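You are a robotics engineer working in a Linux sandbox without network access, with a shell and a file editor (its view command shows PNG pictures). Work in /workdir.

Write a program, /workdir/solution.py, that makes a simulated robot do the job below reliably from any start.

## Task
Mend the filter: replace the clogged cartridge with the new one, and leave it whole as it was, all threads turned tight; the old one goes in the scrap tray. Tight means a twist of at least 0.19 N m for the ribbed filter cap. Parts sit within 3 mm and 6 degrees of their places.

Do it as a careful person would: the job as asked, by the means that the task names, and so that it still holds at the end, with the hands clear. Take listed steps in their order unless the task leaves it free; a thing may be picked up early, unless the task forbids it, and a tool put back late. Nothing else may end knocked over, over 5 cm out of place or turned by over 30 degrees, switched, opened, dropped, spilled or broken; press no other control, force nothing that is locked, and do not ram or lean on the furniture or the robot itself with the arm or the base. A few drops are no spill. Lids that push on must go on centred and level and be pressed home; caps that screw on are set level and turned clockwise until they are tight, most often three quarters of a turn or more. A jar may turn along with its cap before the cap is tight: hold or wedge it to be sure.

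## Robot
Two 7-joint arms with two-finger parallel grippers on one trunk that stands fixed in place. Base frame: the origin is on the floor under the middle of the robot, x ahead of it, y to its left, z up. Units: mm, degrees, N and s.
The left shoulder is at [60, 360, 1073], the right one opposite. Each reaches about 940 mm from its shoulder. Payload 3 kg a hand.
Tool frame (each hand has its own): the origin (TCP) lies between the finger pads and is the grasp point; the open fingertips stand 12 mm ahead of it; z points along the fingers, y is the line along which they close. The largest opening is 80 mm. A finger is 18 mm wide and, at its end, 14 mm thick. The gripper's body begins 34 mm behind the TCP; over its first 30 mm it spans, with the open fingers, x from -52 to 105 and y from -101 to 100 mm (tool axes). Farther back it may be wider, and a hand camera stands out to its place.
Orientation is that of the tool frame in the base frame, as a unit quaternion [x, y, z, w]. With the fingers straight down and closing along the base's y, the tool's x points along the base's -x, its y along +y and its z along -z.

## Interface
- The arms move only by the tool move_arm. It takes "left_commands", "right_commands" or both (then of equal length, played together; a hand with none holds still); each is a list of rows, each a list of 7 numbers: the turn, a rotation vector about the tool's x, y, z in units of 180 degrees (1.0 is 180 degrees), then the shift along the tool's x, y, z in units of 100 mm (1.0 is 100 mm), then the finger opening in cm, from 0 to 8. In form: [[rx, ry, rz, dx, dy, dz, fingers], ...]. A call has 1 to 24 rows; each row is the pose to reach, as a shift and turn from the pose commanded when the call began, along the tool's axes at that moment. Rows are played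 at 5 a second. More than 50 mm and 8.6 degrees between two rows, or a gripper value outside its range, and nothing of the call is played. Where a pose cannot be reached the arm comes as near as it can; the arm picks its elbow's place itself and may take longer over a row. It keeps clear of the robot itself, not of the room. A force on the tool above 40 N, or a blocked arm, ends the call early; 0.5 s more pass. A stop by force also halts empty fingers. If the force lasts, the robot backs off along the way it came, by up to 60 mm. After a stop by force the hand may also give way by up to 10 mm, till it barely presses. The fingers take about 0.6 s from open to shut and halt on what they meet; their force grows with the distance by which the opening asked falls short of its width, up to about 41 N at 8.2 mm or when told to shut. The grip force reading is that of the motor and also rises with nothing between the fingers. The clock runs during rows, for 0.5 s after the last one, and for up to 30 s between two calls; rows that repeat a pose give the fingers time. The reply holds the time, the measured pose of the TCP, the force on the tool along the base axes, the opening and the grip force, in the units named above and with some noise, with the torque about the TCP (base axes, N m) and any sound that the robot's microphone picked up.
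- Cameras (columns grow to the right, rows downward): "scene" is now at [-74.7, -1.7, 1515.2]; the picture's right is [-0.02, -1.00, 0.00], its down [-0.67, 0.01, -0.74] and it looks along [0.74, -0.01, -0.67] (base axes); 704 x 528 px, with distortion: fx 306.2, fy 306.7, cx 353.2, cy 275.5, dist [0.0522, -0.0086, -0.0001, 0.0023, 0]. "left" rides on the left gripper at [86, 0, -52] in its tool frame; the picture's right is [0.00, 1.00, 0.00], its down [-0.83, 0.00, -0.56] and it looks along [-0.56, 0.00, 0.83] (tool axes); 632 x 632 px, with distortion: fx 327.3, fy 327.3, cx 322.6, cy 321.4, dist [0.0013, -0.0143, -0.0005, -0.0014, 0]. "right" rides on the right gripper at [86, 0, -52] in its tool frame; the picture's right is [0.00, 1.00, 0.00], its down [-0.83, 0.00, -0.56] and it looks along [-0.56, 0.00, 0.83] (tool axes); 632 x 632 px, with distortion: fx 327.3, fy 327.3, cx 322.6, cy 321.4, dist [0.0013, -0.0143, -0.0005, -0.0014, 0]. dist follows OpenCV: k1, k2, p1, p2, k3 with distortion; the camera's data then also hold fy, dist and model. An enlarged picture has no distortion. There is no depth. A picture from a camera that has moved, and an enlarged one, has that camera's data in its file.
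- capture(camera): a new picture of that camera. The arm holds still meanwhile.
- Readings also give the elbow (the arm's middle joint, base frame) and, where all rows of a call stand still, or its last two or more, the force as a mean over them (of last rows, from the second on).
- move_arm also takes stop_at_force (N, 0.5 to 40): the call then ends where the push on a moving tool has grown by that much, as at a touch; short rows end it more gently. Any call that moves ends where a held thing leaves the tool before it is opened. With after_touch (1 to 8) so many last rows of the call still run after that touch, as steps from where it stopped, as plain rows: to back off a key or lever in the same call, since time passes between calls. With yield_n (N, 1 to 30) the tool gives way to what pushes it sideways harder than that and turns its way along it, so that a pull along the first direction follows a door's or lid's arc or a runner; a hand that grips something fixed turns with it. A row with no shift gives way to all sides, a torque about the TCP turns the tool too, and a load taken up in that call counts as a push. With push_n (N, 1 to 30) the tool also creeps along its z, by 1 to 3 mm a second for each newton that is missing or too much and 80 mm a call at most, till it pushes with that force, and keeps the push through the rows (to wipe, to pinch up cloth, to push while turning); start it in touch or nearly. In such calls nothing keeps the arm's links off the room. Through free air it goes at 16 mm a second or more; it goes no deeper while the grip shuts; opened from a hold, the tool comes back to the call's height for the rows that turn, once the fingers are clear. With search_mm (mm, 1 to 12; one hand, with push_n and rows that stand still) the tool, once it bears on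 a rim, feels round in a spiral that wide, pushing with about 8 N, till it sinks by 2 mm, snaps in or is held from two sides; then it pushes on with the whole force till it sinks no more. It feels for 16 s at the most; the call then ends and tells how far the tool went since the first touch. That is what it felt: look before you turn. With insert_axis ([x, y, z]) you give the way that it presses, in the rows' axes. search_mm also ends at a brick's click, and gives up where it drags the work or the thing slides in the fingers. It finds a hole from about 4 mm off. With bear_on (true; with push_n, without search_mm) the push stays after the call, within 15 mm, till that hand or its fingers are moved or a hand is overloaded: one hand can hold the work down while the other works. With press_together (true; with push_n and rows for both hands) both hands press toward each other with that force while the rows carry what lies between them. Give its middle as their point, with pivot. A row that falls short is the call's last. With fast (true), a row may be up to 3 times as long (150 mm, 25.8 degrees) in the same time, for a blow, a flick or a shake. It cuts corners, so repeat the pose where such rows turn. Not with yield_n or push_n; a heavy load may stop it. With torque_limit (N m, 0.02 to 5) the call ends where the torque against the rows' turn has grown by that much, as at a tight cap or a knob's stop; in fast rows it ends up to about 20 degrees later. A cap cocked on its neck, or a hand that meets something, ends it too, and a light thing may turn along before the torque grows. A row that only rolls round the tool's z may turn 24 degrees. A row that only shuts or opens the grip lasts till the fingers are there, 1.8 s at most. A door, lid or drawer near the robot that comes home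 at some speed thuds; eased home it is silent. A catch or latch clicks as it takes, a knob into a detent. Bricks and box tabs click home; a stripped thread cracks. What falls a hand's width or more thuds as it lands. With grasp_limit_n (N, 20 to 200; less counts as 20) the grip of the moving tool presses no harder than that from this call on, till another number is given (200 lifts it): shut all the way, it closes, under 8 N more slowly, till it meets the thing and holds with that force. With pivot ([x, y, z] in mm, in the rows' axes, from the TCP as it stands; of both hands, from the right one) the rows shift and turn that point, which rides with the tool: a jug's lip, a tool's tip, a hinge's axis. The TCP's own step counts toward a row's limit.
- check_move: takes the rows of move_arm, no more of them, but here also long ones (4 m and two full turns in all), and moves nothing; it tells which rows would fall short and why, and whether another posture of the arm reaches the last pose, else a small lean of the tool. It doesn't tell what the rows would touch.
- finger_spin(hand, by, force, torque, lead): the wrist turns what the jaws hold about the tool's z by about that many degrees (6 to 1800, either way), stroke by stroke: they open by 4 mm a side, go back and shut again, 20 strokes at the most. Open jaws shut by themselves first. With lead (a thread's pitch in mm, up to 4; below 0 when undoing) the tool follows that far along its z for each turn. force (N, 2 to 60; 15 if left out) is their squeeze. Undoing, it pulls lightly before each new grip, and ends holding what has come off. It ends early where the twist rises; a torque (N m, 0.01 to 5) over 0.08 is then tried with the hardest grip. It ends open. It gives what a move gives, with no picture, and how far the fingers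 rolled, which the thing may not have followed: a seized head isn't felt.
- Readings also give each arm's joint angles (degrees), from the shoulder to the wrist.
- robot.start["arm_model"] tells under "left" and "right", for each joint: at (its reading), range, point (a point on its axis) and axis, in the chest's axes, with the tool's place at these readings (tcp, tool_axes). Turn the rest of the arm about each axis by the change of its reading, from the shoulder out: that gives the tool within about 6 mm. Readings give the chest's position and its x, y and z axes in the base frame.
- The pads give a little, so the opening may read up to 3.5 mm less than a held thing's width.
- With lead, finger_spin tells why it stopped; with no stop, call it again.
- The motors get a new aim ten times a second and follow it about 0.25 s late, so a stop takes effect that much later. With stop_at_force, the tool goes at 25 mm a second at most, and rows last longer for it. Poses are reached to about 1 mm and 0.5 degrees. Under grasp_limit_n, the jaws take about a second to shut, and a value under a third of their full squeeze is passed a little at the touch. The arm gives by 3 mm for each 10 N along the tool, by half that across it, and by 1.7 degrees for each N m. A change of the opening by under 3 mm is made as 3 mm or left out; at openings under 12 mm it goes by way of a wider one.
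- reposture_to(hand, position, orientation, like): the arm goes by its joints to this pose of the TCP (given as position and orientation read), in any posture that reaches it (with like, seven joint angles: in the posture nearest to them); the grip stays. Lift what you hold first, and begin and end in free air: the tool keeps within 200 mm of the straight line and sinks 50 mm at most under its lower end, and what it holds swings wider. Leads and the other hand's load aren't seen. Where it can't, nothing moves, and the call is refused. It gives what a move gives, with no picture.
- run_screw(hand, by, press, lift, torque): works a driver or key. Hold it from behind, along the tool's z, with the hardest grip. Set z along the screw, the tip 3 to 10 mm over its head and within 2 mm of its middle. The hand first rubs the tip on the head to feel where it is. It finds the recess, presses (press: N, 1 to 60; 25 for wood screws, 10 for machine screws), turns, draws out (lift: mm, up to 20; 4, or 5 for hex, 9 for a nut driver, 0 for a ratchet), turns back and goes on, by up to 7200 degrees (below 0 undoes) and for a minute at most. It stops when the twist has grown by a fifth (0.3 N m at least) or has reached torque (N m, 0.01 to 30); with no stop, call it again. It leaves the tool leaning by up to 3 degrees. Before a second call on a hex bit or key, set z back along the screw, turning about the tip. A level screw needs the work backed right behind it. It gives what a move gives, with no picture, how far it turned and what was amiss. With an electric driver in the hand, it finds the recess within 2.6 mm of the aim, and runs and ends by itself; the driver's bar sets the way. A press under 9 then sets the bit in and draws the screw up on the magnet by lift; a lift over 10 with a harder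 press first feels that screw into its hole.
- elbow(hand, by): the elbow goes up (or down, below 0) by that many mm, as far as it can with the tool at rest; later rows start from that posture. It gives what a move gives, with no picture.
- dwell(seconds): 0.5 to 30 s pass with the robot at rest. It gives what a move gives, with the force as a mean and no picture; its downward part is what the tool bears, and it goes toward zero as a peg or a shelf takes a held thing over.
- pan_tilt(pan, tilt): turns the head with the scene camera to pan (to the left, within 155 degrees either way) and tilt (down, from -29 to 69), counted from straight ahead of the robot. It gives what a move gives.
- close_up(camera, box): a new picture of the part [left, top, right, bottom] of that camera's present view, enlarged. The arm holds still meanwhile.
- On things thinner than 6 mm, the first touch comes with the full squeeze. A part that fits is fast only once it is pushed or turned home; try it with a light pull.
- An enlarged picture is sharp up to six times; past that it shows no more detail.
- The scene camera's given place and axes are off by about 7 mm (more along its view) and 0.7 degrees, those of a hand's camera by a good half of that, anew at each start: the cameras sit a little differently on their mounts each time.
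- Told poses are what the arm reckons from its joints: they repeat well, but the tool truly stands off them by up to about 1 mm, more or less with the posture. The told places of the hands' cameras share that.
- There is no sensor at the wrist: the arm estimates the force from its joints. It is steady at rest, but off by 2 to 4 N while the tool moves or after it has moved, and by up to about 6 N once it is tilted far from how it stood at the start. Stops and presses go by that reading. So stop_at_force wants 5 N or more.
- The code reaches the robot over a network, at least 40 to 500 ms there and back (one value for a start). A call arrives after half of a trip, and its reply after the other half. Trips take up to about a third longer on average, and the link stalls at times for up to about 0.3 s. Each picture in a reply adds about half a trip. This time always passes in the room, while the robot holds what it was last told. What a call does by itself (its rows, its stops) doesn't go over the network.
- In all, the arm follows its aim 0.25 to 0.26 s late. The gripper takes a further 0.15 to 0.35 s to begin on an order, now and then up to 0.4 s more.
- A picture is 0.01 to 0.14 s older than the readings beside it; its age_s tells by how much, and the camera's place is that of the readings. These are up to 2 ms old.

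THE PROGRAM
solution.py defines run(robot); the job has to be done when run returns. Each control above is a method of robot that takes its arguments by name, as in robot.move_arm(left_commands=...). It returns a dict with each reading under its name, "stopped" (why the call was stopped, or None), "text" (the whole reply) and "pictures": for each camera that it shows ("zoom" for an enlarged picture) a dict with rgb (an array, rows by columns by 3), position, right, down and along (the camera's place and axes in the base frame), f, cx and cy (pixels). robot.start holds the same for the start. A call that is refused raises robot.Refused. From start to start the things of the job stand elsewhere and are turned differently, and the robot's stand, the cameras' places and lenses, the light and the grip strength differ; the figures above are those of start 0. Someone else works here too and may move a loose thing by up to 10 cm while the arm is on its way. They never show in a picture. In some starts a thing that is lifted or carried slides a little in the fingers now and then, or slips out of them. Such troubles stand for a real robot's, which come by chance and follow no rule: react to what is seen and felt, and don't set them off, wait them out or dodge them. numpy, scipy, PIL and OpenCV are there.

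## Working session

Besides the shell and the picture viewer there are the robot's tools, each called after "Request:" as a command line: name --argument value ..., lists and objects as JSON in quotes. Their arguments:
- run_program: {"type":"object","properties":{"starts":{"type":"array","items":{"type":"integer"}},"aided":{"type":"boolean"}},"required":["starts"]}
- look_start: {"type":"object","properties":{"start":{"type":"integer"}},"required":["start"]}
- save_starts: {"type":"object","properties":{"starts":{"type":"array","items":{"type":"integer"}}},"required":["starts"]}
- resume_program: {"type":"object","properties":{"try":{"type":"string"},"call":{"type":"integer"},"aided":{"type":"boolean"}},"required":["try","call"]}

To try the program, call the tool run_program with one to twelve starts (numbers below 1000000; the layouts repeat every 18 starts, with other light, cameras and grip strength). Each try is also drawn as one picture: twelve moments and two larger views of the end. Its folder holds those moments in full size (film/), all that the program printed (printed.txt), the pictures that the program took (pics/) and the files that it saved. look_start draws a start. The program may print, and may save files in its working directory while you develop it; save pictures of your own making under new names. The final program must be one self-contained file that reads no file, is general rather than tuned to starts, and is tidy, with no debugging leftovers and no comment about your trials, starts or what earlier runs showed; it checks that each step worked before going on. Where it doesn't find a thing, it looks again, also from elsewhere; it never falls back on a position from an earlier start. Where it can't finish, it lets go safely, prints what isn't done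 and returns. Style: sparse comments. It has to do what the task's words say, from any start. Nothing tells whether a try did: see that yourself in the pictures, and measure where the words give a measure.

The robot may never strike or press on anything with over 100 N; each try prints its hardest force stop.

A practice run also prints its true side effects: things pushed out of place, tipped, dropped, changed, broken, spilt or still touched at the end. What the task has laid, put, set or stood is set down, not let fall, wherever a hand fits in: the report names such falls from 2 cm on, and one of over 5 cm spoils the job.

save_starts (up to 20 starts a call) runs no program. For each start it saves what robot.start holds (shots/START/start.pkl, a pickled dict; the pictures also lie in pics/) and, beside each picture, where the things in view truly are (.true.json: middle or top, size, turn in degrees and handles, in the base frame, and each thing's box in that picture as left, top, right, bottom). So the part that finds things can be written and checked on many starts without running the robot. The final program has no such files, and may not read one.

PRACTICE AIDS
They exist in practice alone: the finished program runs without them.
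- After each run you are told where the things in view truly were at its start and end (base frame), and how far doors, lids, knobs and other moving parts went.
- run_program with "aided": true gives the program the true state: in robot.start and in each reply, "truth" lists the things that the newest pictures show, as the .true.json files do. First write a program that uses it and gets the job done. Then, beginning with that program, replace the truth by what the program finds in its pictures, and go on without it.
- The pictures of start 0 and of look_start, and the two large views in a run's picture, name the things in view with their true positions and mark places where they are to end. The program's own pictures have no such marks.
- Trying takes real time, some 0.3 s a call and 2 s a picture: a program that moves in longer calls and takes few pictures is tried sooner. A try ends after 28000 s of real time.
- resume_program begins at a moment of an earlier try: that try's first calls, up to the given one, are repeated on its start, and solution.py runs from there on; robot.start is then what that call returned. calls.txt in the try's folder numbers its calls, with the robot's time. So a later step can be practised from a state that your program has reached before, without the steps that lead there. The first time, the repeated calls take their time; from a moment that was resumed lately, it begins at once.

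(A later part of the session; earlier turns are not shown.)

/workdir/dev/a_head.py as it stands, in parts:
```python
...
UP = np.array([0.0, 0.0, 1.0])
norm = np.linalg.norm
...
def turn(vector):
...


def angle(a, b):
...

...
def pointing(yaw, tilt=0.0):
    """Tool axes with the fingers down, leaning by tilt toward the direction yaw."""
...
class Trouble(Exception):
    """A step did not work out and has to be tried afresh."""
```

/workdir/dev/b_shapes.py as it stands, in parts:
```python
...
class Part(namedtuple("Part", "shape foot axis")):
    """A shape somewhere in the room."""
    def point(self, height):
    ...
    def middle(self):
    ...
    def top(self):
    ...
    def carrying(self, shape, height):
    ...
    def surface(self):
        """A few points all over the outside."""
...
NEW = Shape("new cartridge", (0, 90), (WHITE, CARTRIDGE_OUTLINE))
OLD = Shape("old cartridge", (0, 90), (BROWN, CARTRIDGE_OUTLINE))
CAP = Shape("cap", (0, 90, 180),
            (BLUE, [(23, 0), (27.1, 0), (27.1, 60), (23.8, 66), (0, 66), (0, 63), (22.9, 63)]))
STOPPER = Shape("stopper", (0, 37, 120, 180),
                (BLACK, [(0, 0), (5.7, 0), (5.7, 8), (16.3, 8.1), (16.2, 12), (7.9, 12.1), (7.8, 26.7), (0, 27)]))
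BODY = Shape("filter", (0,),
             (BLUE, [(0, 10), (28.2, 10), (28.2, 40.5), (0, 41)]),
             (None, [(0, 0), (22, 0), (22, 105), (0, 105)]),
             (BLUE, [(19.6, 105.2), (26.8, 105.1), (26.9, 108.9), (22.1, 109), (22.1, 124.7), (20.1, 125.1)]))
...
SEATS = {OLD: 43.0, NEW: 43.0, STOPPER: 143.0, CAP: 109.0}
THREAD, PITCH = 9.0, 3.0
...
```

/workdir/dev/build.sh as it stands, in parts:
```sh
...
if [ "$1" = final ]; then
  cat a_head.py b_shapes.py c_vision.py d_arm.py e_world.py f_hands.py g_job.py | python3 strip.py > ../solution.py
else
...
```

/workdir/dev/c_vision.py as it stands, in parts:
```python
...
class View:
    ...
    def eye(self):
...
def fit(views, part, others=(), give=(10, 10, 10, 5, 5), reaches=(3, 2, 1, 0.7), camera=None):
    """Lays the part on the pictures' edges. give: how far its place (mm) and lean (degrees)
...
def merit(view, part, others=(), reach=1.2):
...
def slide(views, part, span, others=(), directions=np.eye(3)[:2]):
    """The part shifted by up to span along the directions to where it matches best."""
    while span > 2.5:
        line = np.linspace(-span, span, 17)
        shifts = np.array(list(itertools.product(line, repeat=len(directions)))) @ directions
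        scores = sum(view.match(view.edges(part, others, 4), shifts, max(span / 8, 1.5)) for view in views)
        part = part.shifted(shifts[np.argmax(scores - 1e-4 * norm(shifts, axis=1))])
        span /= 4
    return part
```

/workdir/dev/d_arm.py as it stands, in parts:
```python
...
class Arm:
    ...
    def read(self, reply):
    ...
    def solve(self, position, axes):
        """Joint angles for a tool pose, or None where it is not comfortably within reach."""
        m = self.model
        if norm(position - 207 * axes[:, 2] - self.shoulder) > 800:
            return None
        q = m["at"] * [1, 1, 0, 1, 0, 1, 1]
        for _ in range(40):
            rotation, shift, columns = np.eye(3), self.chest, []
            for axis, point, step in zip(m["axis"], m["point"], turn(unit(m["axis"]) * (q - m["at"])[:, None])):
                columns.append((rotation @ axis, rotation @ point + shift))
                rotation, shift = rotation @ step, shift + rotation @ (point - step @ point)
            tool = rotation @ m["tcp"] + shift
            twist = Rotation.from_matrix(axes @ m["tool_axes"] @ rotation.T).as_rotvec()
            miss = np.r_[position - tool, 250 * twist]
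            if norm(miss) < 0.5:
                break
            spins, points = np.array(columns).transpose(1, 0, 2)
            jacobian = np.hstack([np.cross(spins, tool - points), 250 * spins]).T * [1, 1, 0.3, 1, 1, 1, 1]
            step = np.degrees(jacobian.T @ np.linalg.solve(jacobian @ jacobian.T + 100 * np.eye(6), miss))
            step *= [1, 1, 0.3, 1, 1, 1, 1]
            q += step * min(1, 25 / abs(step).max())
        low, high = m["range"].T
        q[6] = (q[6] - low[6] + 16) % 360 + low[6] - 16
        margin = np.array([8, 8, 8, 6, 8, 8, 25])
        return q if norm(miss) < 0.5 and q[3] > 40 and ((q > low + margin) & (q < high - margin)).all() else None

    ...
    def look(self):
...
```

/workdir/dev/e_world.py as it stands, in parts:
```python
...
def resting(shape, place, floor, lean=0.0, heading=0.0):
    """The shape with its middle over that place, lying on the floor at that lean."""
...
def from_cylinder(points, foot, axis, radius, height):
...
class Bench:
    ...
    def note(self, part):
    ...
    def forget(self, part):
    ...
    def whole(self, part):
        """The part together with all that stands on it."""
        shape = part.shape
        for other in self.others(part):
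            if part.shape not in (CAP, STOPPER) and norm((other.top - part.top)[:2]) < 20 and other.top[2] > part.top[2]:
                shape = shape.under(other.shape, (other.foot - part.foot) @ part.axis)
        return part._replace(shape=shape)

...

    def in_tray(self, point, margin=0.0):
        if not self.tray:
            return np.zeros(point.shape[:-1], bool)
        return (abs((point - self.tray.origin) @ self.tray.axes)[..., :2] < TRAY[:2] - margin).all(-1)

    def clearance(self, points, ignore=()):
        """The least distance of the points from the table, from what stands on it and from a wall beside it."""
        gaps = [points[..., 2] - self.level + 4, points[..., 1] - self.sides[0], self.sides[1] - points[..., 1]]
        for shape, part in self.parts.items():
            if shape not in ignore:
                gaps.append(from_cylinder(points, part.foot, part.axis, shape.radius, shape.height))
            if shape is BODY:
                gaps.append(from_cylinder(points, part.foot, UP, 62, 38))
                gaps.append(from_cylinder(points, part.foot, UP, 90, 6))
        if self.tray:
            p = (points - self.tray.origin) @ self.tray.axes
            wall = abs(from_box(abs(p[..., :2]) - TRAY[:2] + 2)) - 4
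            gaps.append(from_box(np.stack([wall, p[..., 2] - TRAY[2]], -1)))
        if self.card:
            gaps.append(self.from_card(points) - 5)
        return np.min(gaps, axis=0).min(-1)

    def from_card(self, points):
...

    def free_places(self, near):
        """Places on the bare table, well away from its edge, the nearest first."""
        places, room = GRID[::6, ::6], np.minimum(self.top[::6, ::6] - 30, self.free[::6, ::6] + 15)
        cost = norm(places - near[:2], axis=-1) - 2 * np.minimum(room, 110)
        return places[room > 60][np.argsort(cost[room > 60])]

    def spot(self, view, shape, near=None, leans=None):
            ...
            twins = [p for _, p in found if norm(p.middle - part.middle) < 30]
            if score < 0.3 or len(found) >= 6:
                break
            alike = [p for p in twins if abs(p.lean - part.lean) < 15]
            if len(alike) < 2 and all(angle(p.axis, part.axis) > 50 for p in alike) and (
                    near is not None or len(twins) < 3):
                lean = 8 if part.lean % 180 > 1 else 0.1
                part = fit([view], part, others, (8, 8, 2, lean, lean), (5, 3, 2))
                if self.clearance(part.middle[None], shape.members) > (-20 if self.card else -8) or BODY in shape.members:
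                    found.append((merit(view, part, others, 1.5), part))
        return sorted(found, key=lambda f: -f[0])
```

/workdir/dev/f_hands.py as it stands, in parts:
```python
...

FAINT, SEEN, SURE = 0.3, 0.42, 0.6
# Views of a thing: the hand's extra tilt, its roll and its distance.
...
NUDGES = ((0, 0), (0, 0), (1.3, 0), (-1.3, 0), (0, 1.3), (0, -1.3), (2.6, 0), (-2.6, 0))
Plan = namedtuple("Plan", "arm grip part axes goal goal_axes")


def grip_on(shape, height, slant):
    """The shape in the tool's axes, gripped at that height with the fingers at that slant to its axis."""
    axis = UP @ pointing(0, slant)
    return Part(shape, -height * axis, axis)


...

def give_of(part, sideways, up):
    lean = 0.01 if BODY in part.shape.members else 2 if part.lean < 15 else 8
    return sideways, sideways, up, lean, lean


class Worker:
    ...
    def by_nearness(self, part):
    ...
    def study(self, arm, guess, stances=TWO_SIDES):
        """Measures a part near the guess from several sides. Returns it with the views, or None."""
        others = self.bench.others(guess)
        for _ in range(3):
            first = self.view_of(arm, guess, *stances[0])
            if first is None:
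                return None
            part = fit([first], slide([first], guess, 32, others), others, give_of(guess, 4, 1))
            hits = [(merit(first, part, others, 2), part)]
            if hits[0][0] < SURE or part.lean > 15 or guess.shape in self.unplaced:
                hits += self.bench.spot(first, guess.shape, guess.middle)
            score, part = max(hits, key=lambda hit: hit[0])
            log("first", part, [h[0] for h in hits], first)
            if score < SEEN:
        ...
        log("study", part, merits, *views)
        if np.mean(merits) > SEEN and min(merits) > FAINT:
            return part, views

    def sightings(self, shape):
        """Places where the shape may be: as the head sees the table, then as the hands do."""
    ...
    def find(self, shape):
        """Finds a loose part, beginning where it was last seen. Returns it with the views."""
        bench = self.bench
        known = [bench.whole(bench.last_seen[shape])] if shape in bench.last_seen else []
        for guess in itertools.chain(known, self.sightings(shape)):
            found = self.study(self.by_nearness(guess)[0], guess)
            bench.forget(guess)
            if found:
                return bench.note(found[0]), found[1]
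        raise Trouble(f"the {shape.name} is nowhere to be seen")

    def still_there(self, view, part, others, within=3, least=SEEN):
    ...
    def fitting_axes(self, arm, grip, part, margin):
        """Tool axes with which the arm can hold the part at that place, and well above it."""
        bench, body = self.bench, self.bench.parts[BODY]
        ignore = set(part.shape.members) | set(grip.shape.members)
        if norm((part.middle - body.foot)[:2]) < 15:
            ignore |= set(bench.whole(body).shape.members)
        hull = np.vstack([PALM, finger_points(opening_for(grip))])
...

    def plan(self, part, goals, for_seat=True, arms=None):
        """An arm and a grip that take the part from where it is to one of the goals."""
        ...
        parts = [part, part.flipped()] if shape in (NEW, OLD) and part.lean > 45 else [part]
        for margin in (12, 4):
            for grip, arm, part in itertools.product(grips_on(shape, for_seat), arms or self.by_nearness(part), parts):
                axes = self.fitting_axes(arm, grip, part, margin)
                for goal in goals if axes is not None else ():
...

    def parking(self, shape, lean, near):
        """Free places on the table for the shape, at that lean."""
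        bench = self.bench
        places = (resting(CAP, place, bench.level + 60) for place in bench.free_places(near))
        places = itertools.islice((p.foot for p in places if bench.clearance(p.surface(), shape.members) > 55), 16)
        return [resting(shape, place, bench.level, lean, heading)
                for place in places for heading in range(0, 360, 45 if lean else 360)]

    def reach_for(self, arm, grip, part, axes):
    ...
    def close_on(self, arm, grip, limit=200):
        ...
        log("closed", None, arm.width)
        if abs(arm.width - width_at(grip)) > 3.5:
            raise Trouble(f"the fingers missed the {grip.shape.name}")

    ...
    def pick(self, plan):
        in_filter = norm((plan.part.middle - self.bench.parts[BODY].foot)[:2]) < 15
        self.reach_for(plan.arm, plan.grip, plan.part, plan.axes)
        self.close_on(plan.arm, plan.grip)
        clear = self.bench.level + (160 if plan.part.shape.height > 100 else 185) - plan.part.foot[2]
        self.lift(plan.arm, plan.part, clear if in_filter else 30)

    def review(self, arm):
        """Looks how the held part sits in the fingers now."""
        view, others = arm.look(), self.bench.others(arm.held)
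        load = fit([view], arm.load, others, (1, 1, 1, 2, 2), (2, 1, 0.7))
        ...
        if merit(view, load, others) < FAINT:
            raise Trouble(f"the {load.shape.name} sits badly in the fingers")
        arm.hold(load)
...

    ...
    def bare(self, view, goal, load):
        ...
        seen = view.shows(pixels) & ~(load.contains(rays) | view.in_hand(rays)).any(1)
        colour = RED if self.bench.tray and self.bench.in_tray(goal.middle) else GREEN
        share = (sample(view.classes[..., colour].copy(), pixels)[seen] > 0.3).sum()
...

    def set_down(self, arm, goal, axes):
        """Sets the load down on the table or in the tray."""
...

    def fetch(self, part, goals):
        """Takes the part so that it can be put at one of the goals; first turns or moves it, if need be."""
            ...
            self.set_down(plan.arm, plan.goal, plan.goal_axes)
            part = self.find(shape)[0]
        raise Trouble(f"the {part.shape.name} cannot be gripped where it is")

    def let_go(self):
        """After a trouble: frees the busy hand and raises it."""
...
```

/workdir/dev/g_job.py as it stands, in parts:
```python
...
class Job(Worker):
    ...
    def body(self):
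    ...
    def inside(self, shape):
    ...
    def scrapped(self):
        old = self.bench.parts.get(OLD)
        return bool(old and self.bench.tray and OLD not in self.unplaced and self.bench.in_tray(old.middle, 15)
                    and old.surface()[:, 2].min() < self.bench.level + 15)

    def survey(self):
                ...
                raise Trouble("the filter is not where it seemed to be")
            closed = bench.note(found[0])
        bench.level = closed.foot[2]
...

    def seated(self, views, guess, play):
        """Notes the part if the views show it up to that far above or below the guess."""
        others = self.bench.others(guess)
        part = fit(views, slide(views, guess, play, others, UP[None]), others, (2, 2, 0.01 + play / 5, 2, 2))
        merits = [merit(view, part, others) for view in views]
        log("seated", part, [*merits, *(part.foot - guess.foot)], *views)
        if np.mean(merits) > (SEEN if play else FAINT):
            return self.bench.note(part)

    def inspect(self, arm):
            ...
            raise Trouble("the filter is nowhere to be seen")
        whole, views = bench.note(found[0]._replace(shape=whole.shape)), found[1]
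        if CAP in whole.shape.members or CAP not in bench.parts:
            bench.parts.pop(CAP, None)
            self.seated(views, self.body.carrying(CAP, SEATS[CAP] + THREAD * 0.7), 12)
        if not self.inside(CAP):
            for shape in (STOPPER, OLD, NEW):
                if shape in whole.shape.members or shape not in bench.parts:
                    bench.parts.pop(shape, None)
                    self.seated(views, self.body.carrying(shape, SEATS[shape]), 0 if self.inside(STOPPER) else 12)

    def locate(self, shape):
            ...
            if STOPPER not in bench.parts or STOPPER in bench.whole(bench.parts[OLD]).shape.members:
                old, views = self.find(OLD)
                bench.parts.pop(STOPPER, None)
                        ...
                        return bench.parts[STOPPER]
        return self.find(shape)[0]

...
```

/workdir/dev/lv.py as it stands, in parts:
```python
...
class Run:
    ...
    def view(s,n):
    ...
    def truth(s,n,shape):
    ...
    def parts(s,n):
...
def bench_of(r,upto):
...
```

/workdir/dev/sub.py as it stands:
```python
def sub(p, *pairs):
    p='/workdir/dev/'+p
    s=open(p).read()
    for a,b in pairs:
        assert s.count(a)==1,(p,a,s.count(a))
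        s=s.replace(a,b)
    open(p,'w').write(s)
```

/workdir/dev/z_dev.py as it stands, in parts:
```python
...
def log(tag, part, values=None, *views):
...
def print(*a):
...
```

```bash
cd /workdir; python3 - <<'E'
exec(open('dev/sub.py').read())
sub('e_world.py',
("""                if self.clearance(part.middle[None], shape.members) > (-20 if self.card else -8) or BODY in shape.members:
""","""                if self.room_for(part):
"""),
("""    def free_places(""",'''    def room_for(self, part):
        """Whether no other known thing takes up the part's place."""
        others = [] if BODY in part.shape.members else self.others(part)
        return (all(from_cylinder(part.middle, o.foot, o.axis, o.shape.radius, o.shape.height) > 0 for o in others)
                and (not self.card or self.from_card(part.middle) > -15))

    def free_places('''),
("""            if part.shape not in (CAP, STOPPER) and norm((other.top - part.top)[:2]) < 20 and other.top[2] > part.top[2]:
""","""            if norm((other.top - part.top)[:2]) < 20 and other.top[2] > part.top[2]:
"""))
sub('c_vision.py',("""        span /= 4
    return part
""","""        span /= 4
    return part


def follow(views, part, others, span, directions):
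    \"\"\"(merit, part): the part where it is expected or, if that matches clearly better, shifted and tilted.\"\"\"
    def rated(start, give, reaches):
        found = fit(views, start, others, give, reaches)
        return np.mean([merit(view, found, others) for view in views]), found

    best, shifted = rated(part, (1, 1, 1, 2, 2), (2, 1, 0.7)), slide(views, part, span, others, directions)
    for lean, gain in ((2, 0.05), (12, 0.12)) if span else ():
        other = rated(shifted, (2, 2, 2, lean, lean), (5, 3, 2, 1, 0.7))
        if other[0] > best[0] + gain:
            best = other
    return best
"""))
s=open('dev/f_hands.py').read()
a=s.index("        view, others = arm.look(), self.bench.others(arm.held)"); b=s.index("            raise Trouble(f\"the {load.shape.name} sits badly")
s=s[:a]+"""        view = arm.look()
        score, load = follow([view], arm.load, self.bench.others(arm.held), 16, arm.axes.T[::2])
        log("held", load, [score, *(load.foot - arm.load.foot)], view)
        if score < FAINT:
"""+s[b:]
open('dev/f_hands.py','w').write(s)
sub('f_hands.py',
("""            hits = [(merit(first, part, others, 2), part)]
""","""            hits = [(merit(first, part, others, 2) * self.bench.room_for(part), part)]
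"""),
("""        if np.mean(merits) > SEEN and min(merits) > FAINT:
            return part, views
""","""        if np.mean(merits) > SEEN and min(merits) > FAINT:
            return Find(np.mean(merits), part, views)
"""),
("Returns it with the views, or None.","Returns None if it is not there."),
("""Plan = namedtuple(""","""Find = namedtuple("Find", "merit part views")
Plan = namedtuple("""),
("""        known = [bench.whole(bench.last_seen[shape])] if shape in bench.last_seen else []
        for guess in itertools.chain(known, self.sightings(shape)):
            found = self.study(self.by_nearness(guess)[0], guess)
            bench.forget(guess)
            if found:
                return bench.note(found[0]), found[1]
        raise Trouble(f"the {shape.name} is nowhere to be seen")
""","""        known = [bench.last_seen[shape]] if shape in bench.last_seen else []
        finds = []
        for guess in itertools.chain([bench.whole(known[0])] if shape in bench.parts else known, self.sightings(shape)):
            finds += filter(None, [self.study(self.by_nearness(guess)[0], guess)])
            if finds and finds[-1].merit > CLEAR:
                break
            if not finds:
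                bench.forget(guess)
        if not finds:
            raise Trouble(f"the {shape.name} is nowhere to be seen")
        best = max(finds, key=lambda found: found.merit)
        bench.note(best.part)
        return best
"""),
("""beginning where it was last seen. Returns it with the views.""","""beginning where it was last seen."""),
("FAINT, SEEN, SURE = 0.3, 0.42, 0.6","# Grades of merit.\nFAINT, SEEN, CLEAR, SURE = 0.3, 0.42, 0.54, 0.6"),
("""        if norm((part.middle - body.foot)[:2]) < 15:
            ignore |= set(bench.whole(body).shape.members)""","""        if bench.in_filter(part):
            ignore |= set(bench.whole(bench.parts[BODY]).shape.members)"""),
("        bench, body = self.bench, self.bench.parts[BODY]\n","        bench = self.bench\n"),
("""        in_filter = norm((plan.part.middle - self.bench.parts[BODY].foot)[:2]) < 15
""",""),("clear if in_filter else 30","clear if self.bench.in_filter(plan.part) else 30"),
("part = self.find(shape)[0]","part = self.find(shape).part"),
("RED if self.bench.tray and self.bench.in_tray","RED if self.bench.in_tray"),
)
sub('e_world.py',("""    def in_tray(""","""    def in_filter(self, part):
        return norm((part.middle - self.parts[BODY].foot)[:2]) < 25

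    def in_tray("""))
sub('g_job.py',
("closed = bench.note(found[0])","closed = bench.note(found.part)"),
("bench.note(found[0]._replace(shape=whole.shape)), found[1]","bench.note(found.part._replace(shape=whole.shape)), found.views"),
("old, views = self.find(OLD)","_, old, views = self.find(OLD)"),
("return self.find(shape)[0]","return self.find(shape).part"),
("old and self.bench.tray and OLD","old and OLD"),
('''        """Notes the part if the views show it up to that far above or below the guess."""
        others = self.bench.others(guess)
        part = fit(views, slide(views, guess, play, others, UP[None]), others, (2, 2, 0.01 + play / 5, 2, 2))
        merits = [merit(view, part, others) for view in views]
        log("seated", part, [*merits, *(part.foot - guess.foot)], *views)
        if np.mean(merits) > (SEEN if play else FAINT):
''','''        """Notes the part if the views show it up to that far from the guess."""
        directions = np.eye(3) if guess.shape is STOPPER else UP[None]
        score, part = follow(views, guess, self.bench.others(guess), play, directions)
        log("seated", part, [score, *(part.foot - guess.foot)], *views)
        if score > (SEEN if play else FAINT):
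'''))
E
dev/build.sh dev; cat > /tmp/e5.py <<'E'
exec(open('/workdir/dev/lv.py').read())
for f in ('f_hands','g_job'): exec(open(f'/workdir/dev/{f}.py').read())
r=Run('/workdir/runs/019_start104')
vs=[r.view(174),r.view(176)]; body=r.parts(176)[0][1]
t0=time.time(); s,p=follow(vs,body.carrying(STOPPER,143),[body._replace(shape=BODY)],12,np.eye(3)); print(s,p.middle,p.lean,r.truth(176,STOPPER),time.time()-t0)
print(follow(vs,body.carrying(NEW,43),[body._replace(shape=BODY),p],0,UP[None]))
print(follow(vs,body.carrying(OLD,43),[body._replace(shape=BODY),p],0,UP[None])[0])
for d in sorted(glob.glob('/workdir/runs/018_*'))[:6]:
    r=Run(d); ns=sorted({l[1] for l in r.logged if l[0]=='seated' and l[5][0][0]=='old cartridge'})[:2]
    vs=[r.view(n) for n in ns]; body=[p for t,p in r.parts(ns[1]) if t=='study'][0]._replace(shape=BODY)
    s,p=follow(vs,body.carrying(STOPPER,143),[body],12,np.eye(3))
    print(d[-7:],'%.2f'%s,p.middle-r.truth(ns[1],STOPPER)['centre'],'%.0f'%p.lean,['%.2f'%follow(vs,body.carrying(sh,43),[body,p],0,UP[None])[0] for sh in (OLD,NEW)])
E
python3 /tmp/e5.py
```

```text
1441 ../solution.py
0.7883640162296055 [649.86  49.46 906.06] 0.7656378984310753 {'name': 'cartridge stopper', 'centre': [649.0, 49.0, 905.0], 'size': [33.0, 33.0, 27.0], 'yaw': -93.0, 'tilt': 0, 'foot_top_z': [891.0, 918.0]} 0.36875271797180176
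(np.float64(0.5981952438196534), Part(shape=<__main__.Shape object at 0x7f0654d63230>, foot=array([655.58,  50.53, 786.55]), axis=array([-0.  ,  0.01,  1.  ])))
0.0
start15 0.73 [0.05 0.06 0.84] 2 ['0.33', '0.16']
start16 0.79 [-0.73 -0.84  0.17] 1 ['0.43', '0.08']
start17 0.76 [-0.07  0.07  0.44] 2 ['0.38', '0.05']
start19 0.76 [ 1.22 -0.27  1.43] 2 ['0.36', '0.22']
start20 0.71 [ 0.08 -0.62  1.11] 1 ['0.32', '0.22']
start21 0.76 [-0.48  0.02  0.76] 1 ['0.45', '0.13']
```

```bash
cd /workdir; python3 - <<'E'
exec(open('dev/sub.py').read())
sub('g_job.py',
("def seated(self, views, guess, play):","def seated(self, views, guess, play, least=SEEN):"),
("if score > (SEEN if play else FAINT):","if score >= least:"),
("""        if CAP in whole.shape.members or CAP not in bench.parts:
            bench.parts.pop(CAP, None)
            self.seated(views, self.body.carrying(CAP, SEATS[CAP] + THREAD * 0.7), 12)
        if not self.inside(CAP):
            for shape in (STOPPER, OLD, NEW):
                if shape in whole.shape.members or shape not in bench.parts:
                    bench.parts.pop(shape, None)
                    self.seated(views, self.body.carrying(shape, SEATS[shape]), 0 if self.inside(STOPPER) else 12)
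""","""        cartridges = [shape for shape in (OLD, NEW) if shape in whole.shape.members] or (OLD, NEW)
        for shape in (CAP, STOPPER, *cartridges):
            if shape in whole.shape.members or shape not in bench.parts:
                bench.parts.pop(shape, None)
                guess = self.body.carrying(shape, SEATS[shape] + THREAD * 0.7 * (shape is CAP))
                # Under the stopper a cartridge hardly shows, but there has to be one.
                covered = shape in cartridges and self.inside(STOPPER)
                if self.seated(views, guess, *((0, 0) if covered else (12,))) and shape is not STOPPER:
                    break
"""))
E
cat > /tmp/e6.py <<'E'
exec(open('/workdir/dev/lv.py').read())
for f in ('f_hands','g_job'): exec(open(f'/workdir/dev/{f}.py').read())
import types
rng=np.random.default_rng(int(sys.argv[2])); shape={'s':STOPPER,'n':NEW,'c':CAP,'o':OLD}[sys.argv[1]]
def log(*a): pass
for d in ['019_start100','019_start102','019_start104','018_start7']:
    r=Run('/workdir/runs/'+d); job=Job(types.SimpleNamespace(start=r.calls[0][2])); job.bench=b=bench_of(r,0)
    T={t['name']:np.array(t['centre']) for t in r.calls[0][2]['truth'] if 'centre' in t}
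    body=b.note(resting(BODY,T['washer filter body'],741))
    if shape in (STOPPER,CAP): b.note(body.carrying(NEW,43))
    if shape is not OLD: b.note(resting(OLD,b.tray.origin,745))
    if shape is not CAP: b.note(resting(CAP,body.foot+[30,-150,0],741))
    goal=body.carrying(shape,SEATS[shape]); goals=[goal]
    if shape is OLD: goals=[resting(OLD,b.tray.origin,745,90,h) for h in (90,270)]
    n=0
    while n<8:
        place=body.foot+(b.tray.origin-body.foot)*rng.uniform(-.3,1.1)+np.r_[rng.normal(0,60,2),0]
        lean=rng.choice(shape.leans[1:]); part=resting(shape,place,741+4*b.in_tray(place),lean,rng.uniform(0,360))
        b.parts.pop(shape,None)
        if b.clearance(part.point(np.linspace(0,shape.height,5)[:,None])+UP*8)<shape.radius*.8 : continue
        n+=1; t0=time.time(); s='%s %s lean %d tray %d dbody %d dold %d:'%(d[-8:],np.int32(part.middle),lean,b.in_tray(place),norm((part.middle-body.foot)[:2]),norm((part.middle-b.tray.origin)[:2]))
        for _ in range(4):
            b.note(part)
            plan=job.plan(part,goals,goals[0].lean<45)
            if plan: s+=' DIRECT %s slant %d tilt %d'%(plan.arm.side,angle(-plan.grip.axis,UP),angle(-plan.axes[:,2],UP)); break
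            leans = (37, 50, 60, 120, 135) if shape is STOPPER else (0, 90)
            plan=next(filter(None,(job.plan(part,job.parking(shape,l,np.array([560,0])),False) for l in leans)),None)
            if not plan: s+=' NONE'; break
            s+=' via %d (%s slant %d tilts %d %d)'%(plan.goal.lean,plan.arm.side[0],angle(-plan.grip.axis,UP),angle(-plan.axes[:,2],UP),angle(-plan.goal_axes[:,2],UP))
            g=plan.goal; l=min(shape.leans,key=lambda l:abs(l-g.lean)); part=resting(shape,g.middle,741,l,math.degrees(math.atan2(g.axis[1],g.axis[0])))
        print(s,'%.0fs'%(time.time()-t0),flush=True)
E
timeout 560 python3 /tmp/e6.py s 0
```

```text
start100 [755 235 755] lean 37 tray 0 dbody 210 dold 148: DIRECT left slant 20 tilt 18 0s
start100 [645 400 758] lean 180 tray 1 dbody 385 dold 49: NONE 4s
start100 [707 200 754] lean 120 tray 0 dbody 177 dold 164: via 119 (l slant 109 tilts 10 10) via 119 (r slant 100 tilts 19 19) via 119 (r slant 100 tilts 19 19) via 119 (r slant 100 tilts 19 19) 12s
start100 [809 123 754] lean 120 tray 0 dbody 121 dold 273: NONE 1s
start100 [593 100 755] lean 37 tray 0 dbody 162 dold 275: DIRECT left slant 20 tilt 17 0s
start100 [681 241 754] lean 120 tray 0 dbody 223 dold 120: NONE 1s
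start100 [641  90 755] lean 37 tray 0 dbody 115 dold 273: DIRECT left slant 29 tilt 25 0s
start100 [727 179 755] lean 37 tray 0 dbody 153 dold 189: DIRECT left slant 20 tilt 16 0s
start102 [702 -51 755] lean 37 tray 0 dbody 114 dold 278: DIRECT left slant 39 tilt 9 0s
start102 [672  40 754] lean 120 tray 0 dbody 206 dold 181: via 59 (r slant 80 tilts 39 20) DIRECT left slant 20 tilt 16 2s
start102 [612  94 755] lean 37 tray 0 dbody 270 dold 121: NONE 1s
start102 [655 176 759] lean 37 tray 1 dbody 343 dold 50: NONE 1s
start102 [696  89 755] lean 37 tray 0 dbody 254 dold 145: NONE 1s
start102 [ 886 -246  755] lean 37 tray 0 dbody 213 dold 531: NONE 1s
start102 [762 -78 754] lean 120 tray 0 dbody 113 dold 325: NONE 1s
start102 [650  77 755] lean 37 tray 0 dbody 245 dold 140: DIRECT right slant 0 tilt 37 0s
start104 [796  13 754] lean 120 tray 0 dbody 146 dold 323: NONE 1s
start104 [659 168 754] lean 120 tray 0 dbody 116 dold 144: NONE 1s
start104 [568 -25 755] lean 37 tray 0 dbody 116 dold 353: DIRECT right slant 39 tilt 27 0s
start104 [623 171 755] lean 37 tray 0 dbody 123 dold 149: DIRECT left slant 29 tilt 10 0s
start104 [703 256 758] lean 120 tray 1 dbody 210 dold 63: NONE 1s
start104 [552 364 755] lean 37 tray 0 dbody 328 dold 130: DIRECT left slant 20 tilt 21 0s
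start104 [623 284 758] lean 120 tray 1 dbody 234 dold 56: NONE 1s
start104 [793 386 754] lean 120 tray 0 dbody 362 dold 141: via 119 (l slant 119 tilts 0 0) via 59 (r slant 100 tilts 19 39) DIRECT right slant 0 tilt 37 4s
8_start7 [496  68 755] lean 37 tray 0 dbody 94 dold 258: DIRECT left slant 39 tilt 2 0s
8_start7 [ 594 -105  754] lean 120 tray 0 dbody 109 dold 420: NONE 1s
8_start7 [577 363 759] lean 37 tray 1 dbody 364 dold 48: DIRECT left slant 9 tilt 27 0s
8_start7 [560 112 755] lean 37 tray 0 dbody 113 dold 203: DIRECT right slant 9 tilt 27 0s
8_start7 [633 157 754] lean 120 tray 0 dbody 175 dold 167: via 119 (l slant 89 tilts 30 30) via 59 (l slant 100 tilts 19 39) DIRECT left slant 29 tilt 6 4s
8_start7 [498 124 754] lean 120 tray 0 dbody 140 dold 205: via 119 (l slant 119 tilts 0 0) via 59 (l slant 100 tilts 19 39) DIRECT left slant 29 tilt 6 4s
8_start7 [628 144 755] lean 37 tray 0 dbody 160 dold 178: DIRECT right slant 29 tilt 7 0s
8_start7 [564 249 759] lean 37 tray 1 dbody 250 dold 66: DIRECT right slant 59 tilt 22 0s
```

```bash
cd /workdir; python3 - <<'E'
exec(open('dev/sub.py').read())
s=open('dev/f_hands.py').read()
a=s.index("def grip_on("); b=s.index("def give_of")
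s=s[:a]+'''def grip_on(shape, height, slant, skew=0):
    """The shape in the tool's axes, gripped at that height with the fingers at that slant to its axis."""
    axis = UP @ pointing(0, slant) @ turn(UP * skew)
    return Part(shape, -height * axis, axis)


def grips_on(shape, for_seat):
    """All ways to grip the shape, the straightest first."""
    skews = (0, 90, 45, -45) if shape is STOPPER and not for_seat else (0,)
    for skew, slant in itertools.product(skews, sorted(range(-170, 181, 10), key=lambda s: abs(s - 2) + 25 * (s < 0))):
        tips = 12 * math.cos(math.radians(slant)) + 9 * abs(math.sin(math.radians(slant)))
        if for_seat and abs(slant) > 70:
            continue
        if shape is CAP:
            yield grip_on(shape, 50 if abs(slant) <= 90 else 16, slant)
        elif shape is STOPPER:
            yield grip_on(shape, 13.5 + tips if for_seat else 11, slant, skew)
        elif abs(slant) <= 110:
            yield grip_on(shape, 85 + max(tips, 9), slant)


def width_at(grip):
    """The least and the most that the fingers' opening may read in that grip."""
    if grip.shape is not STOPPER:
        return 2 * grip.shape.radius - 4.2, 2 * grip.shape.radius + 2.8
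    return (11.5, 18.5) if -grip.foot @ grip.axis > 15 else (18.5, 35.5)


def opening_for(grip):
    return min(width_at(grip)[1] + (12 if grip.shape is STOPPER else 18.5), 80)


'''+s[b:]
a=s.index("    def fetch("); b=s.index("    def let_go")
s=s[:a]+'''    def stopover(self, part):
        """A plan that puts the part where there is room, and closer to upright if it can."""
        for lean in (37, 60, 120, 135) if part.shape is STOPPER else (0, 90):
            plan = self.plan(part, self.parking(part.shape, lean, np.array([600, 0]), 120), False)
            if plan:
                return plan

    def fetch(self, part, goals):
        """Takes the part so that it can be put at one of the goals; first turns it or makes room, if need be."""
        bench, shape = self.bench, next(iter(part.shape.members))
        for _ in range(5):
            plan = self.plan(part, goals, goals[0].lean < 45) or self.plan(part, goals[1:], False)
            if plan:
                self.pick(plan)
                return plan
            neighbours = (self.find(other.shape).part for other in bench.others(part)
                          if not bench.in_filter(other) and norm((other.middle - part.middle)[:2]) < 150)
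            plan = next(filter(None, map(self.stopover, itertools.chain([part], neighbours))), None)
            if not plan:
                break
            self.pick(plan)
            self.set_down(plan.arm, plan.goal, plan.goal_axes)
            part = self.find(shape).part
        raise Trouble(f"the {part.shape.name} cannot be gripped where it is")

'''+s[b:]
open('dev/f_hands.py','w').write(s)
sub('f_hands.py',("        if abs(arm.width - width_at(grip)) > 3.5:","        least, most = width_at(grip)\n        if not least < arm.width < most:"),
("def parking(self, shape, lean, near):","def parking(self, shape, lean, near, room=55):"),("shape.members) > 55), 16)","shape.members) > room), 12)"),
("""        places = (resting(CAP, place, bench.level + 60) for place in bench.free_places(near))
        places = itertools.islice((p.foot for p in places if bench.clearance(p.surface(), shape.members) > room), 12)
""","""        places = (resting(CAP, place, bench.level + 60) for place in bench.free_places(near))
        places = itertools.islice((p.foot for p in places if bench.distance(p.surface(), shape.members) > room), 12)
"""))
sub('e_world.py',('''    def clearance(self, points, ignore=()):
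        """The least distance of the points from the table, from what stands on it and from a wall beside it."""
        gaps = [points[..., 2] - self.level + 4, points[..., 1] - self.sides[0], self.sides[1] - points[..., 1]]
''','''    def clearance(self, points, ignore=()):
        """The least distance of the points from the table and from all else."""
        return np.minimum(points[..., 2].min(-1) - self.level + 4, self.distance(points, ignore))

    def distance(self, points, ignore=()):
        """The least distance of the points from what stands on the table and from a wall beside it."""
        gaps = [points[..., 1] - self.sides[0], self.sides[1] - points[..., 1]]
'''))
s=open('/tmp/e6.py').read()
a=s.index("            leans = (37"); b=s.index("            if not plan: s+=' NONE'")
s=s[:a]+"""            plan=next(filter(None,map(job.stopover,[part]+[o for o in b.others(part) if not b.in_filter(o) and norm((o.middle-part.middle)[:2])<150])),None)
            if plan and plan.part.shape is not shape:
                s+=' move %s'%plan.part.shape.name; b.note(plan.goal); continue
"""+s[b:]
s=s.replace("for _ in range(4)","for _ in range(5)").replace("    body=b.note(resting(BODY","    b.parts={}; body=b.note(resting(BODY").replace("        print(s,","        b.parts=dict(keep); print(s,").replace("    n=0\n","    n=0; keep=dict(b.parts)\n").replace("' via %d (%s slant %d tilts %d %d)'%(plan.goal.lean,","' via %d (skew %d %s slant %d tilts %d %d)'%(plan.goal.lean,np.degrees(np.arctan2(plan.grip.axis[1],abs(plan.grip.axis[0]))),")
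open('/tmp/e6.py','w').write(s)
E
timeout 560 python3 /tmp/e6.py s 0
```

```text
start100 [755 235 755] lean 37 tray 0 dbody 210 dold 148: DIRECT left slant 20 tilt 18 0s
start100 [645 400 758] lean 180 tray 1 dbody 385 dold 49: move old cartridge NONE 16s
start100 [707 200 754] lean 120 tray 0 dbody 177 dold 164: via 119 (skew 0 l slant 109 tilts 10 9) via 59 (skew 0 l slant 100 tilts 19 39) DIRECT right slant 0 tilt 37 3s
start100 [809 123 754] lean 120 tray 0 dbody 121 dold 273: via 119 (skew -89 l slant 119 tilts 0 12) via 119 (skew 0 r slant 100 tilts 19 19) via 59 (skew 0 r slant 100 tilts 19 39) DIRECT right slant 0 tilt 37 6s
start100 [593 100 755] lean 37 tray 0 dbody 162 dold 275: DIRECT left slant 20 tilt 17 0s
start100 [681 241 754] lean 120 tray 0 dbody 223 dold 120: move old cartridge NONE 3s
start100 [641  90 755] lean 37 tray 0 dbody 115 dold 273: DIRECT left slant 20 tilt 31 0s
start100 [727 179 755] lean 37 tray 0 dbody 153 dold 189: DIRECT left slant 20 tilt 16 0s
start102 [702 -51 755] lean 37 tray 0 dbody 114 dold 278: DIRECT left slant 39 tilt 9 0s
start102 [672  40 754] lean 120 tray 0 dbody 206 dold 181: via 59 (skew 0 r slant 100 tilts 19 39) DIRECT right slant 0 tilt 37 2s
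start102 [612  94 755] lean 37 tray 0 dbody 270 dold 121: move old cartridge NONE 3s
start102 [655 176 759] lean 37 tray 1 dbody 343 dold 50: move old cartridge DIRECT left slant 20 tilt 21 3s
start102 [696  89 755] lean 37 tray 0 dbody 254 dold 145: DIRECT left slant 20 tilt 31 0s
start102 [ 886 -246  755] lean 37 tray 0 dbody 213 dold 531: NONE 2s
start102 [762 -78 754] lean 120 tray 0 dbody 113 dold 325: NONE 1s
start102 [650  77 755] lean 37 tray 0 dbody 245 dold 140: DIRECT right slant 0 tilt 37 0s
start104 [796  13 754] lean 120 tray 0 dbody 146 dold 323: NONE 2s
start104 [659 168 754] lean 120 tray 0 dbody 116 dold 144: via 119 (skew 45 l slant 119 tilts 0 0) via 59 (skew 0 r slant 100 tilts 19 39) DIRECT right slant 0 tilt 37 3s
start104 [568 -25 755] lean 37 tray 0 dbody 116 dold 353: DIRECT right slant 20 tilt 31 0s
start104 [623 171 755] lean 37 tray 0 dbody 123 dold 149: DIRECT left slant 29 tilt 10 0s
start104 [703 256 758] lean 120 tray 1 dbody 210 dold 63: move old cartridge NONE 4s
start104 [552 364 755] lean 37 tray 0 dbody 328 dold 130: DIRECT left slant 20 tilt 31 0s
start104 [623 284 758] lean 120 tray 1 dbody 234 dold 56: move old cartridge NONE 4s
start104 [793 386 754] lean 120 tray 0 dbody 362 dold 141: via 119 (skew 0 l slant 119 tilts 0 0) via 59 (skew 0 r slant 100 tilts 19 39) DIRECT right slant 0 tilt 37 3s
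8_start7 [496  68 755] lean 37 tray 0 dbody 94 dold 258: DIRECT left slant 39 tilt 2 0s
8_start7 [ 594 -105  754] lean 120 tray 0 dbody 109 dold 420: move cap NONE 3s
8_start7 [577 363 759] lean 37 tray 1 dbody 364 dold 48: DIRECT left slant 9 tilt 27 0s
8_start7 [560 112 755] lean 37 tray 0 dbody 113 dold 203: DIRECT right slant 9 tilt 27 0s
8_start7 [633 157 754] lean 120 tray 0 dbody 175 dold 167: via 119 (skew 0 l slant 100 tilts 19 19) via 59 (skew 0 l slant 100 tilts 19 39) DIRECT left slant 29 tilt 10 3s
8_start7 [498 124 754] lean 120 tray 0 dbody 140 dold 205: via 119 (skew 0 l slant 119 tilts 0 0) via 119 (skew 0 l slant 119 tilts 0 0) via 119 (skew 0 l slant 119 tilts 0 0) via 119 (skew 0 l slant 119 tilts 0 0) via 119 (skew 0 l slant 119 tilts 0 0) 10s
8_start7 [628 144 755] lean 37 tray 0 dbody 160 dold 178: DIRECT right slant 29 tilt 7 0s
8_start7 [564 249 759] lean 37 tray 1 dbody 250 dold 66: DIRECT right slant 59 tilt 22 0s
```

```bash
cd /workdir; python3 - <<'E'
exec(open('dev/sub.py').read())
s=open('dev/f_hands.py').read()
a=s.index("def grips_on("); b=s.index("def width_at")
s=s[:a]+'''def grips_on(shape, lean, for_seat):
    """All ways to grip the shape as it rests at that lean, the straightest first."""
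    for slant in sorted(range(-170, 181, 10), key=lambda s: abs(s - 2) + 25 * (s < 0)):
        tips = 12 * math.cos(math.radians(slant)) + 9 * abs(math.sin(math.radians(slant)))
        if for_seat and abs(slant) > 70:
            continue
        if shape is CAP:
            yield grip_on(shape, 50 if abs(slant) <= 90 else 16, slant)
        elif shape is STOPPER:
            yield grip_on(shape, 13.5 + tips if for_seat else 11, slant)
        elif abs(slant) <= 110:
            yield grip_on(shape, 85 + max(tips, 9), slant)
    if shape is STOPPER and not for_seat:
        for tilt, skew in itertools.product((0, 15, -15), range(0, 360, 10)):
            yield grip_on(shape, 11, lean + tilt, skew)


'''+s[b:]
open('dev/f_hands.py','w').write(s)
sub('f_hands.py',("""            for grip, arm, part in itertools.product(grips_on(shape, for_seat), arms or self.by_nearness(part), parts):
""","""            for grip, arm, part in itertools.product(grips, self.by_nearness(part), parts):
"""),("def plan(self, part, goals, for_seat=True, arms=None):","def plan(self, part, goals, for_seat):"),
("""        for margin in (12, 4):
""","""        grips = list(grips_on(shape, part.lean, for_seat))
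        for margin in (12, 3):
"""),
("""        return [resting(shape, place, bench.level, lean, heading)
                for place in places for heading in range(0, 360, 45 if lean else 360)]
""","""        headings = np.random.permutation(8) * 45 if lean else [0]
        return [resting(shape, place, bench.level, lean, heading) for place in places for heading in headings]
"""))
E
timeout 580 python3 /tmp/e6.py s 0 | grep -v ": DIRECT"
```

```text
start100 [645 400 758] lean 180 tray 1 dbody 385 dold 49: move old cartridge NONE 66s
start100 [707 200 754] lean 120 tray 0 dbody 177 dold 164: via 59 (skew 0 l slant 104 tilts 15 44) DIRECT right slant 0 tilt 37 4s
start100 [809 123 754] lean 120 tray 0 dbody 121 dold 273: via 119 (skew -49 l slant 119 tilts 0 0) via 59 (skew 0 r slant 100 tilts 19 40) DIRECT right slant 0 tilt 37 8s
start100 [681 241 754] lean 120 tray 0 dbody 223 dold 120: move old cartridge NONE 5s
start102 [672  40 754] lean 120 tray 0 dbody 206 dold 181: via 59 (skew 0 r slant 100 tilts 19 39) DIRECT left slant 9 tilt 26 5s
start102 [612  94 755] lean 37 tray 0 dbody 270 dold 121: via 37 (skew -69 r slant 37 tilts 0 0) DIRECT right slant 0 tilt 37 1s
start102 [655 176 759] lean 37 tray 1 dbody 343 dold 50: move old cartridge DIRECT left slant 20 tilt 21 4s
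start102 [ 886 -246  755] lean 37 tray 0 dbody 213 dold 531: NONE 3s
start102 [762 -78 754] lean 120 tray 0 dbody 113 dold 325: NONE 3s
start104 [796  13 754] lean 120 tray 0 dbody 146 dold 323: NONE 2s
start104 [659 168 754] lean 120 tray 0 dbody 116 dold 144: via 119 (skew 10 l slant 119 tilts 0 0) via 59 (skew 0 r slant 100 tilts 19 39) DIRECT right slant 0 tilt 37 7s
start104 [703 256 758] lean 120 tray 1 dbody 210 dold 63: move old cartridge NONE 8s
start104 [623 284 758] lean 120 tray 1 dbody 234 dold 56: move old cartridge via 135 (skew -50 l slant 119 tilts 12 27) NONE 12s
start104 [793 386 754] lean 120 tray 0 dbody 362 dold 141: via 119 (skew 0 l slant 119 tilts 0 0) via 59 (skew 0 r slant 100 tilts 19 39) DIRECT right slant 0 tilt 37 9s
8_start7 [ 594 -105  754] lean 120 tray 0 dbody 109 dold 420: move cap NONE 7s
8_start7 [633 157 754] lean 120 tray 0 dbody 175 dold 167: via 119 (skew 0 l slant 100 tilts 19 19) via 59 (skew 0 l slant 100 tilts 19 39) DIRECT left slant 20 tilt 16 9s
8_start7 [498 124 754] lean 120 tray 0 dbody 140 dold 205: via 119 (skew 0 l slant 119 tilts 0 0) via 119 (skew 0 l slant 109 tilts 10 10) via 59 (skew 0 l slant 100 tilts 19 39) DIRECT left slant 29 tilt 10 17s
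```

```bash
cd /workdir; python3 - <<'E'
exec(open('dev/sub.py').read())
sub('f_hands.py',("(37, 60, 120, 135) if part.shape is STOPPER else (0, 90)","(37, 60, 120, 140, 180) if part.shape is STOPPER else part.shape.leans"))
sub('d_arm.py',("self.shoulder) > 800:","self.shoulder) > 825:"),("q[3] > 40 and","q[3] > 26 and"))
E
timeout 580 python3 /tmp/e6.py s 0 | grep -v ": DIRECT" | grep -v "DIRECT [a-z]* slant [0-9]* tilt [0-9]* [0-9]s" > /tmp/o1 & timeout 580 python3 /tmp/e6.py n 1 > /tmp/o2; wait; cat /tmp/o1 /tmp/o2
```

```text
start100 [645 400 758] lean 180 tray 1 dbody 385 dold 49: move old cartridge NONE 192s
start100 [681 241 754] lean 120 tray 0 dbody 223 dold 120: move old cartridge NONE 6s
start102 [ 886 -246  755] lean 37 tray 0 dbody 213 dold 531: NONE 3s
start102 [762 -78 754] lean 120 tray 0 dbody 113 dold 325: NONE 3s
start104 [796  13 754] lean 120 tray 0 dbody 146 dold 323: NONE 3s
start104 [703 256 758] lean 120 tray 1 dbody 210 dold 63: move old cartridge NONE 10s
start104 [623 284 758] lean 120 tray 1 dbody 234 dold 56: move old cartridge via 140 (skew -50 l slant 119 tilts 12 39) NONE 14s
8_start7 [ 594 -105  754] lean 120 tray 0 dbody 109 dold 420: move cap NONE 7s
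8_start7 [498 124 754] lean 120 tray 0 dbody 140 dold 205: via 119 (skew 0 l slant 119 tilts 0 0) via 119 (skew 0 l slant 119 tilts 0 0) via 119 (skew 0 l slant 109 tilts 10 10) via 59 (skew 0 l slant 100 tilts 19 39) DIRECT left slant 29 tilt 10 22s
start100 [762 185 757] lean 90 tray 0 dbody 161 dold 195: via 89 (skew 0 l slant 89 tilts 0 0) DIRECT right slant 50 tilt 39 1s
start100 [727 185 757] lean 90 tray 0 dbody 160 dold 183: DIRECT left slant 70 tilt 20 0s
start100 [561 367 757] lean 90 tray 0 dbody 384 dold 116: move old cartridge NONE 1s
start100 [612 184 757] lean 90 tray 0 dbody 201 dold 189: DIRECT left slant 50 tilt 39 0s
start100 [718 167 757] lean 90 tray 0 dbody 142 dold 199: via 89 (skew 0 l slant 80 tilts 10 10) DIRECT left slant 59 tilt 29 1s
start100 [757 126 757] lean 90 tray 0 dbody 102 dold 248: NONE 0s
start100 [704 137 757] lean 90 tray 0 dbody 116 dold 226: via 89 (skew 0 l slant 80 tilts 10 10) DIRECT left slant 59 tilt 29 1s
start100 [593 172 757] lean 90 tray 0 dbody 205 dold 207: DIRECT right slant 50 tilt 39 0s
start102 [750 -22 757] lean 90 tray 0 dbody 155 dold 269: via 89 (skew 0 r slant 80 tilts 10 10) DIRECT right slant 50 tilt 39 1s
start102 [640  40 757] lean 90 tray 0 dbody 210 dold 175: DIRECT left slant 50 tilt 39 0s
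start102 [630  52 757] lean 90 tray 0 dbody 225 dold 162: DIRECT right slant 59 tilt 29 0s
start102 [611 -88 757] lean 90 tray 0 dbody 108 dold 304: DIRECT right slant 50 tilt 39 0s
start102 [556  66 757] lean 90 tray 0 dbody 266 dold 162: DIRECT left slant 50 tilt 40 0s
start102 [762 164 757] lean 90 tray 0 dbody 337 dold 148: move old cartridge NONE 1s
start102 [637  12 757] lean 90 tray 0 dbody 184 dold 203: via 89 (skew 0 l slant 80 tilts 10 10) DIRECT right slant 50 tilt 39 1s
start102 [629  12 757] lean 90 tray 0 dbody 186 dold 202: via 89 (skew 0 l slant 80 tilts 10 10) DIRECT right slant 50 tilt 39 1s
start104 [645 143 757] lean 90 tray 0 dbody 91 dold 171: NONE 0s
start104 [760 -26 757] lean 90 tray 0 dbody 131 dold 350: move cap NONE 1s
start104 [525 497 757] lean 90 tray 0 dbody 464 dold 236: DIRECT left slant 50 tilt 40 0s
start104 [567 -15 757] lean 90 tray 0 dbody 110 dold 344: DIRECT right slant 50 tilt 40 0s
start104 [569  22 757] lean 90 tray 0 dbody 91 dold 308: NONE 0s
start104 [646 -43 757] lean 90 tray 0 dbody 95 dold 356: DIRECT left slant 50 tilt 40 0s
start104 [598   0 757] lean 90 tray 0 dbody 77 dold 321: move cap NONE 1s
start104 [562 135 757] lean 90 tray 0 dbody 124 dold 208: DIRECT left slant 50 tilt 39 0s
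8_start7 [557 134 757] lean 90 tray 0 dbody 135 dold 181: via 89 (skew 0 l slant 80 tilts 10 10) DIRECT left slant 50 tilt 39 1s
8_start7 [664   2 757] lean 90 tray 0 dbody 104 dold 325: DIRECT left slant 50 tilt 39 0s
8_start7 [676 224 757] lean 90 tray 0 dbody 254 dold 135: DIRECT left slant 50 tilt 39 0s
8_start7 [719 134 757] lean 90 tray 0 dbody 209 dold 231: DIRECT left slant 70 tilt 19 0s
8_start7 [559 103 757] lean 90 tray 0 dbody 104 dold 212: via 89 (skew 0 r slant 80 tilts 9 10) DIRECT right slant 50 tilt 39 1s
8_start7 [478 147 757] lean 90 tray 0 dbody 169 dold 193: DIRECT left slant 50 tilt 40 0s
8_start7 [491 134 757] lean 90 tray 0 dbody 152 dold 198: via 89 (skew 0 r slant 80 tilts 10 10) DIRECT right slant 50 tilt 39 1s
8_start7 [664   7 757] lean 90 tray 0 dbody 104 dold 320: DIRECT right slant 50 tilt 39 0s
```

```bash
cd /workdir; ls runs/019_start101/film | head -20; python3 - <<'E'
import cv2,glob,numpy as np
fs=sorted(glob.glob('/workdir/runs/019_start101/film/*.png'))
ims=[cv2.imread(f) for f in fs]; print([i.shape for i in ims])
cv2.imwrite('/tmp/m.png',np.vstack([np.hstack([ims[1],ims[4]]),np.hstack([ims[6],ims[7]])]))
E
```

```text
00_0s.png
01_18s.png
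02_71s.png
03_96s.png
04_122s.png
05_178s.png
06_225s.png
07_307s.png
08_385s.png
09_485s.png
10_671s.png
11_700s.png
[(400, 640, 3), (400, 640, 3), (400, 640, 3), (400, 640, 3), (400, 640, 3), (400, 640, 3), (400, 640, 3), (400, 640, 3), (400, 640, 3), (400, 640, 3), (400, 640, 3), (400, 640, 3)]
```

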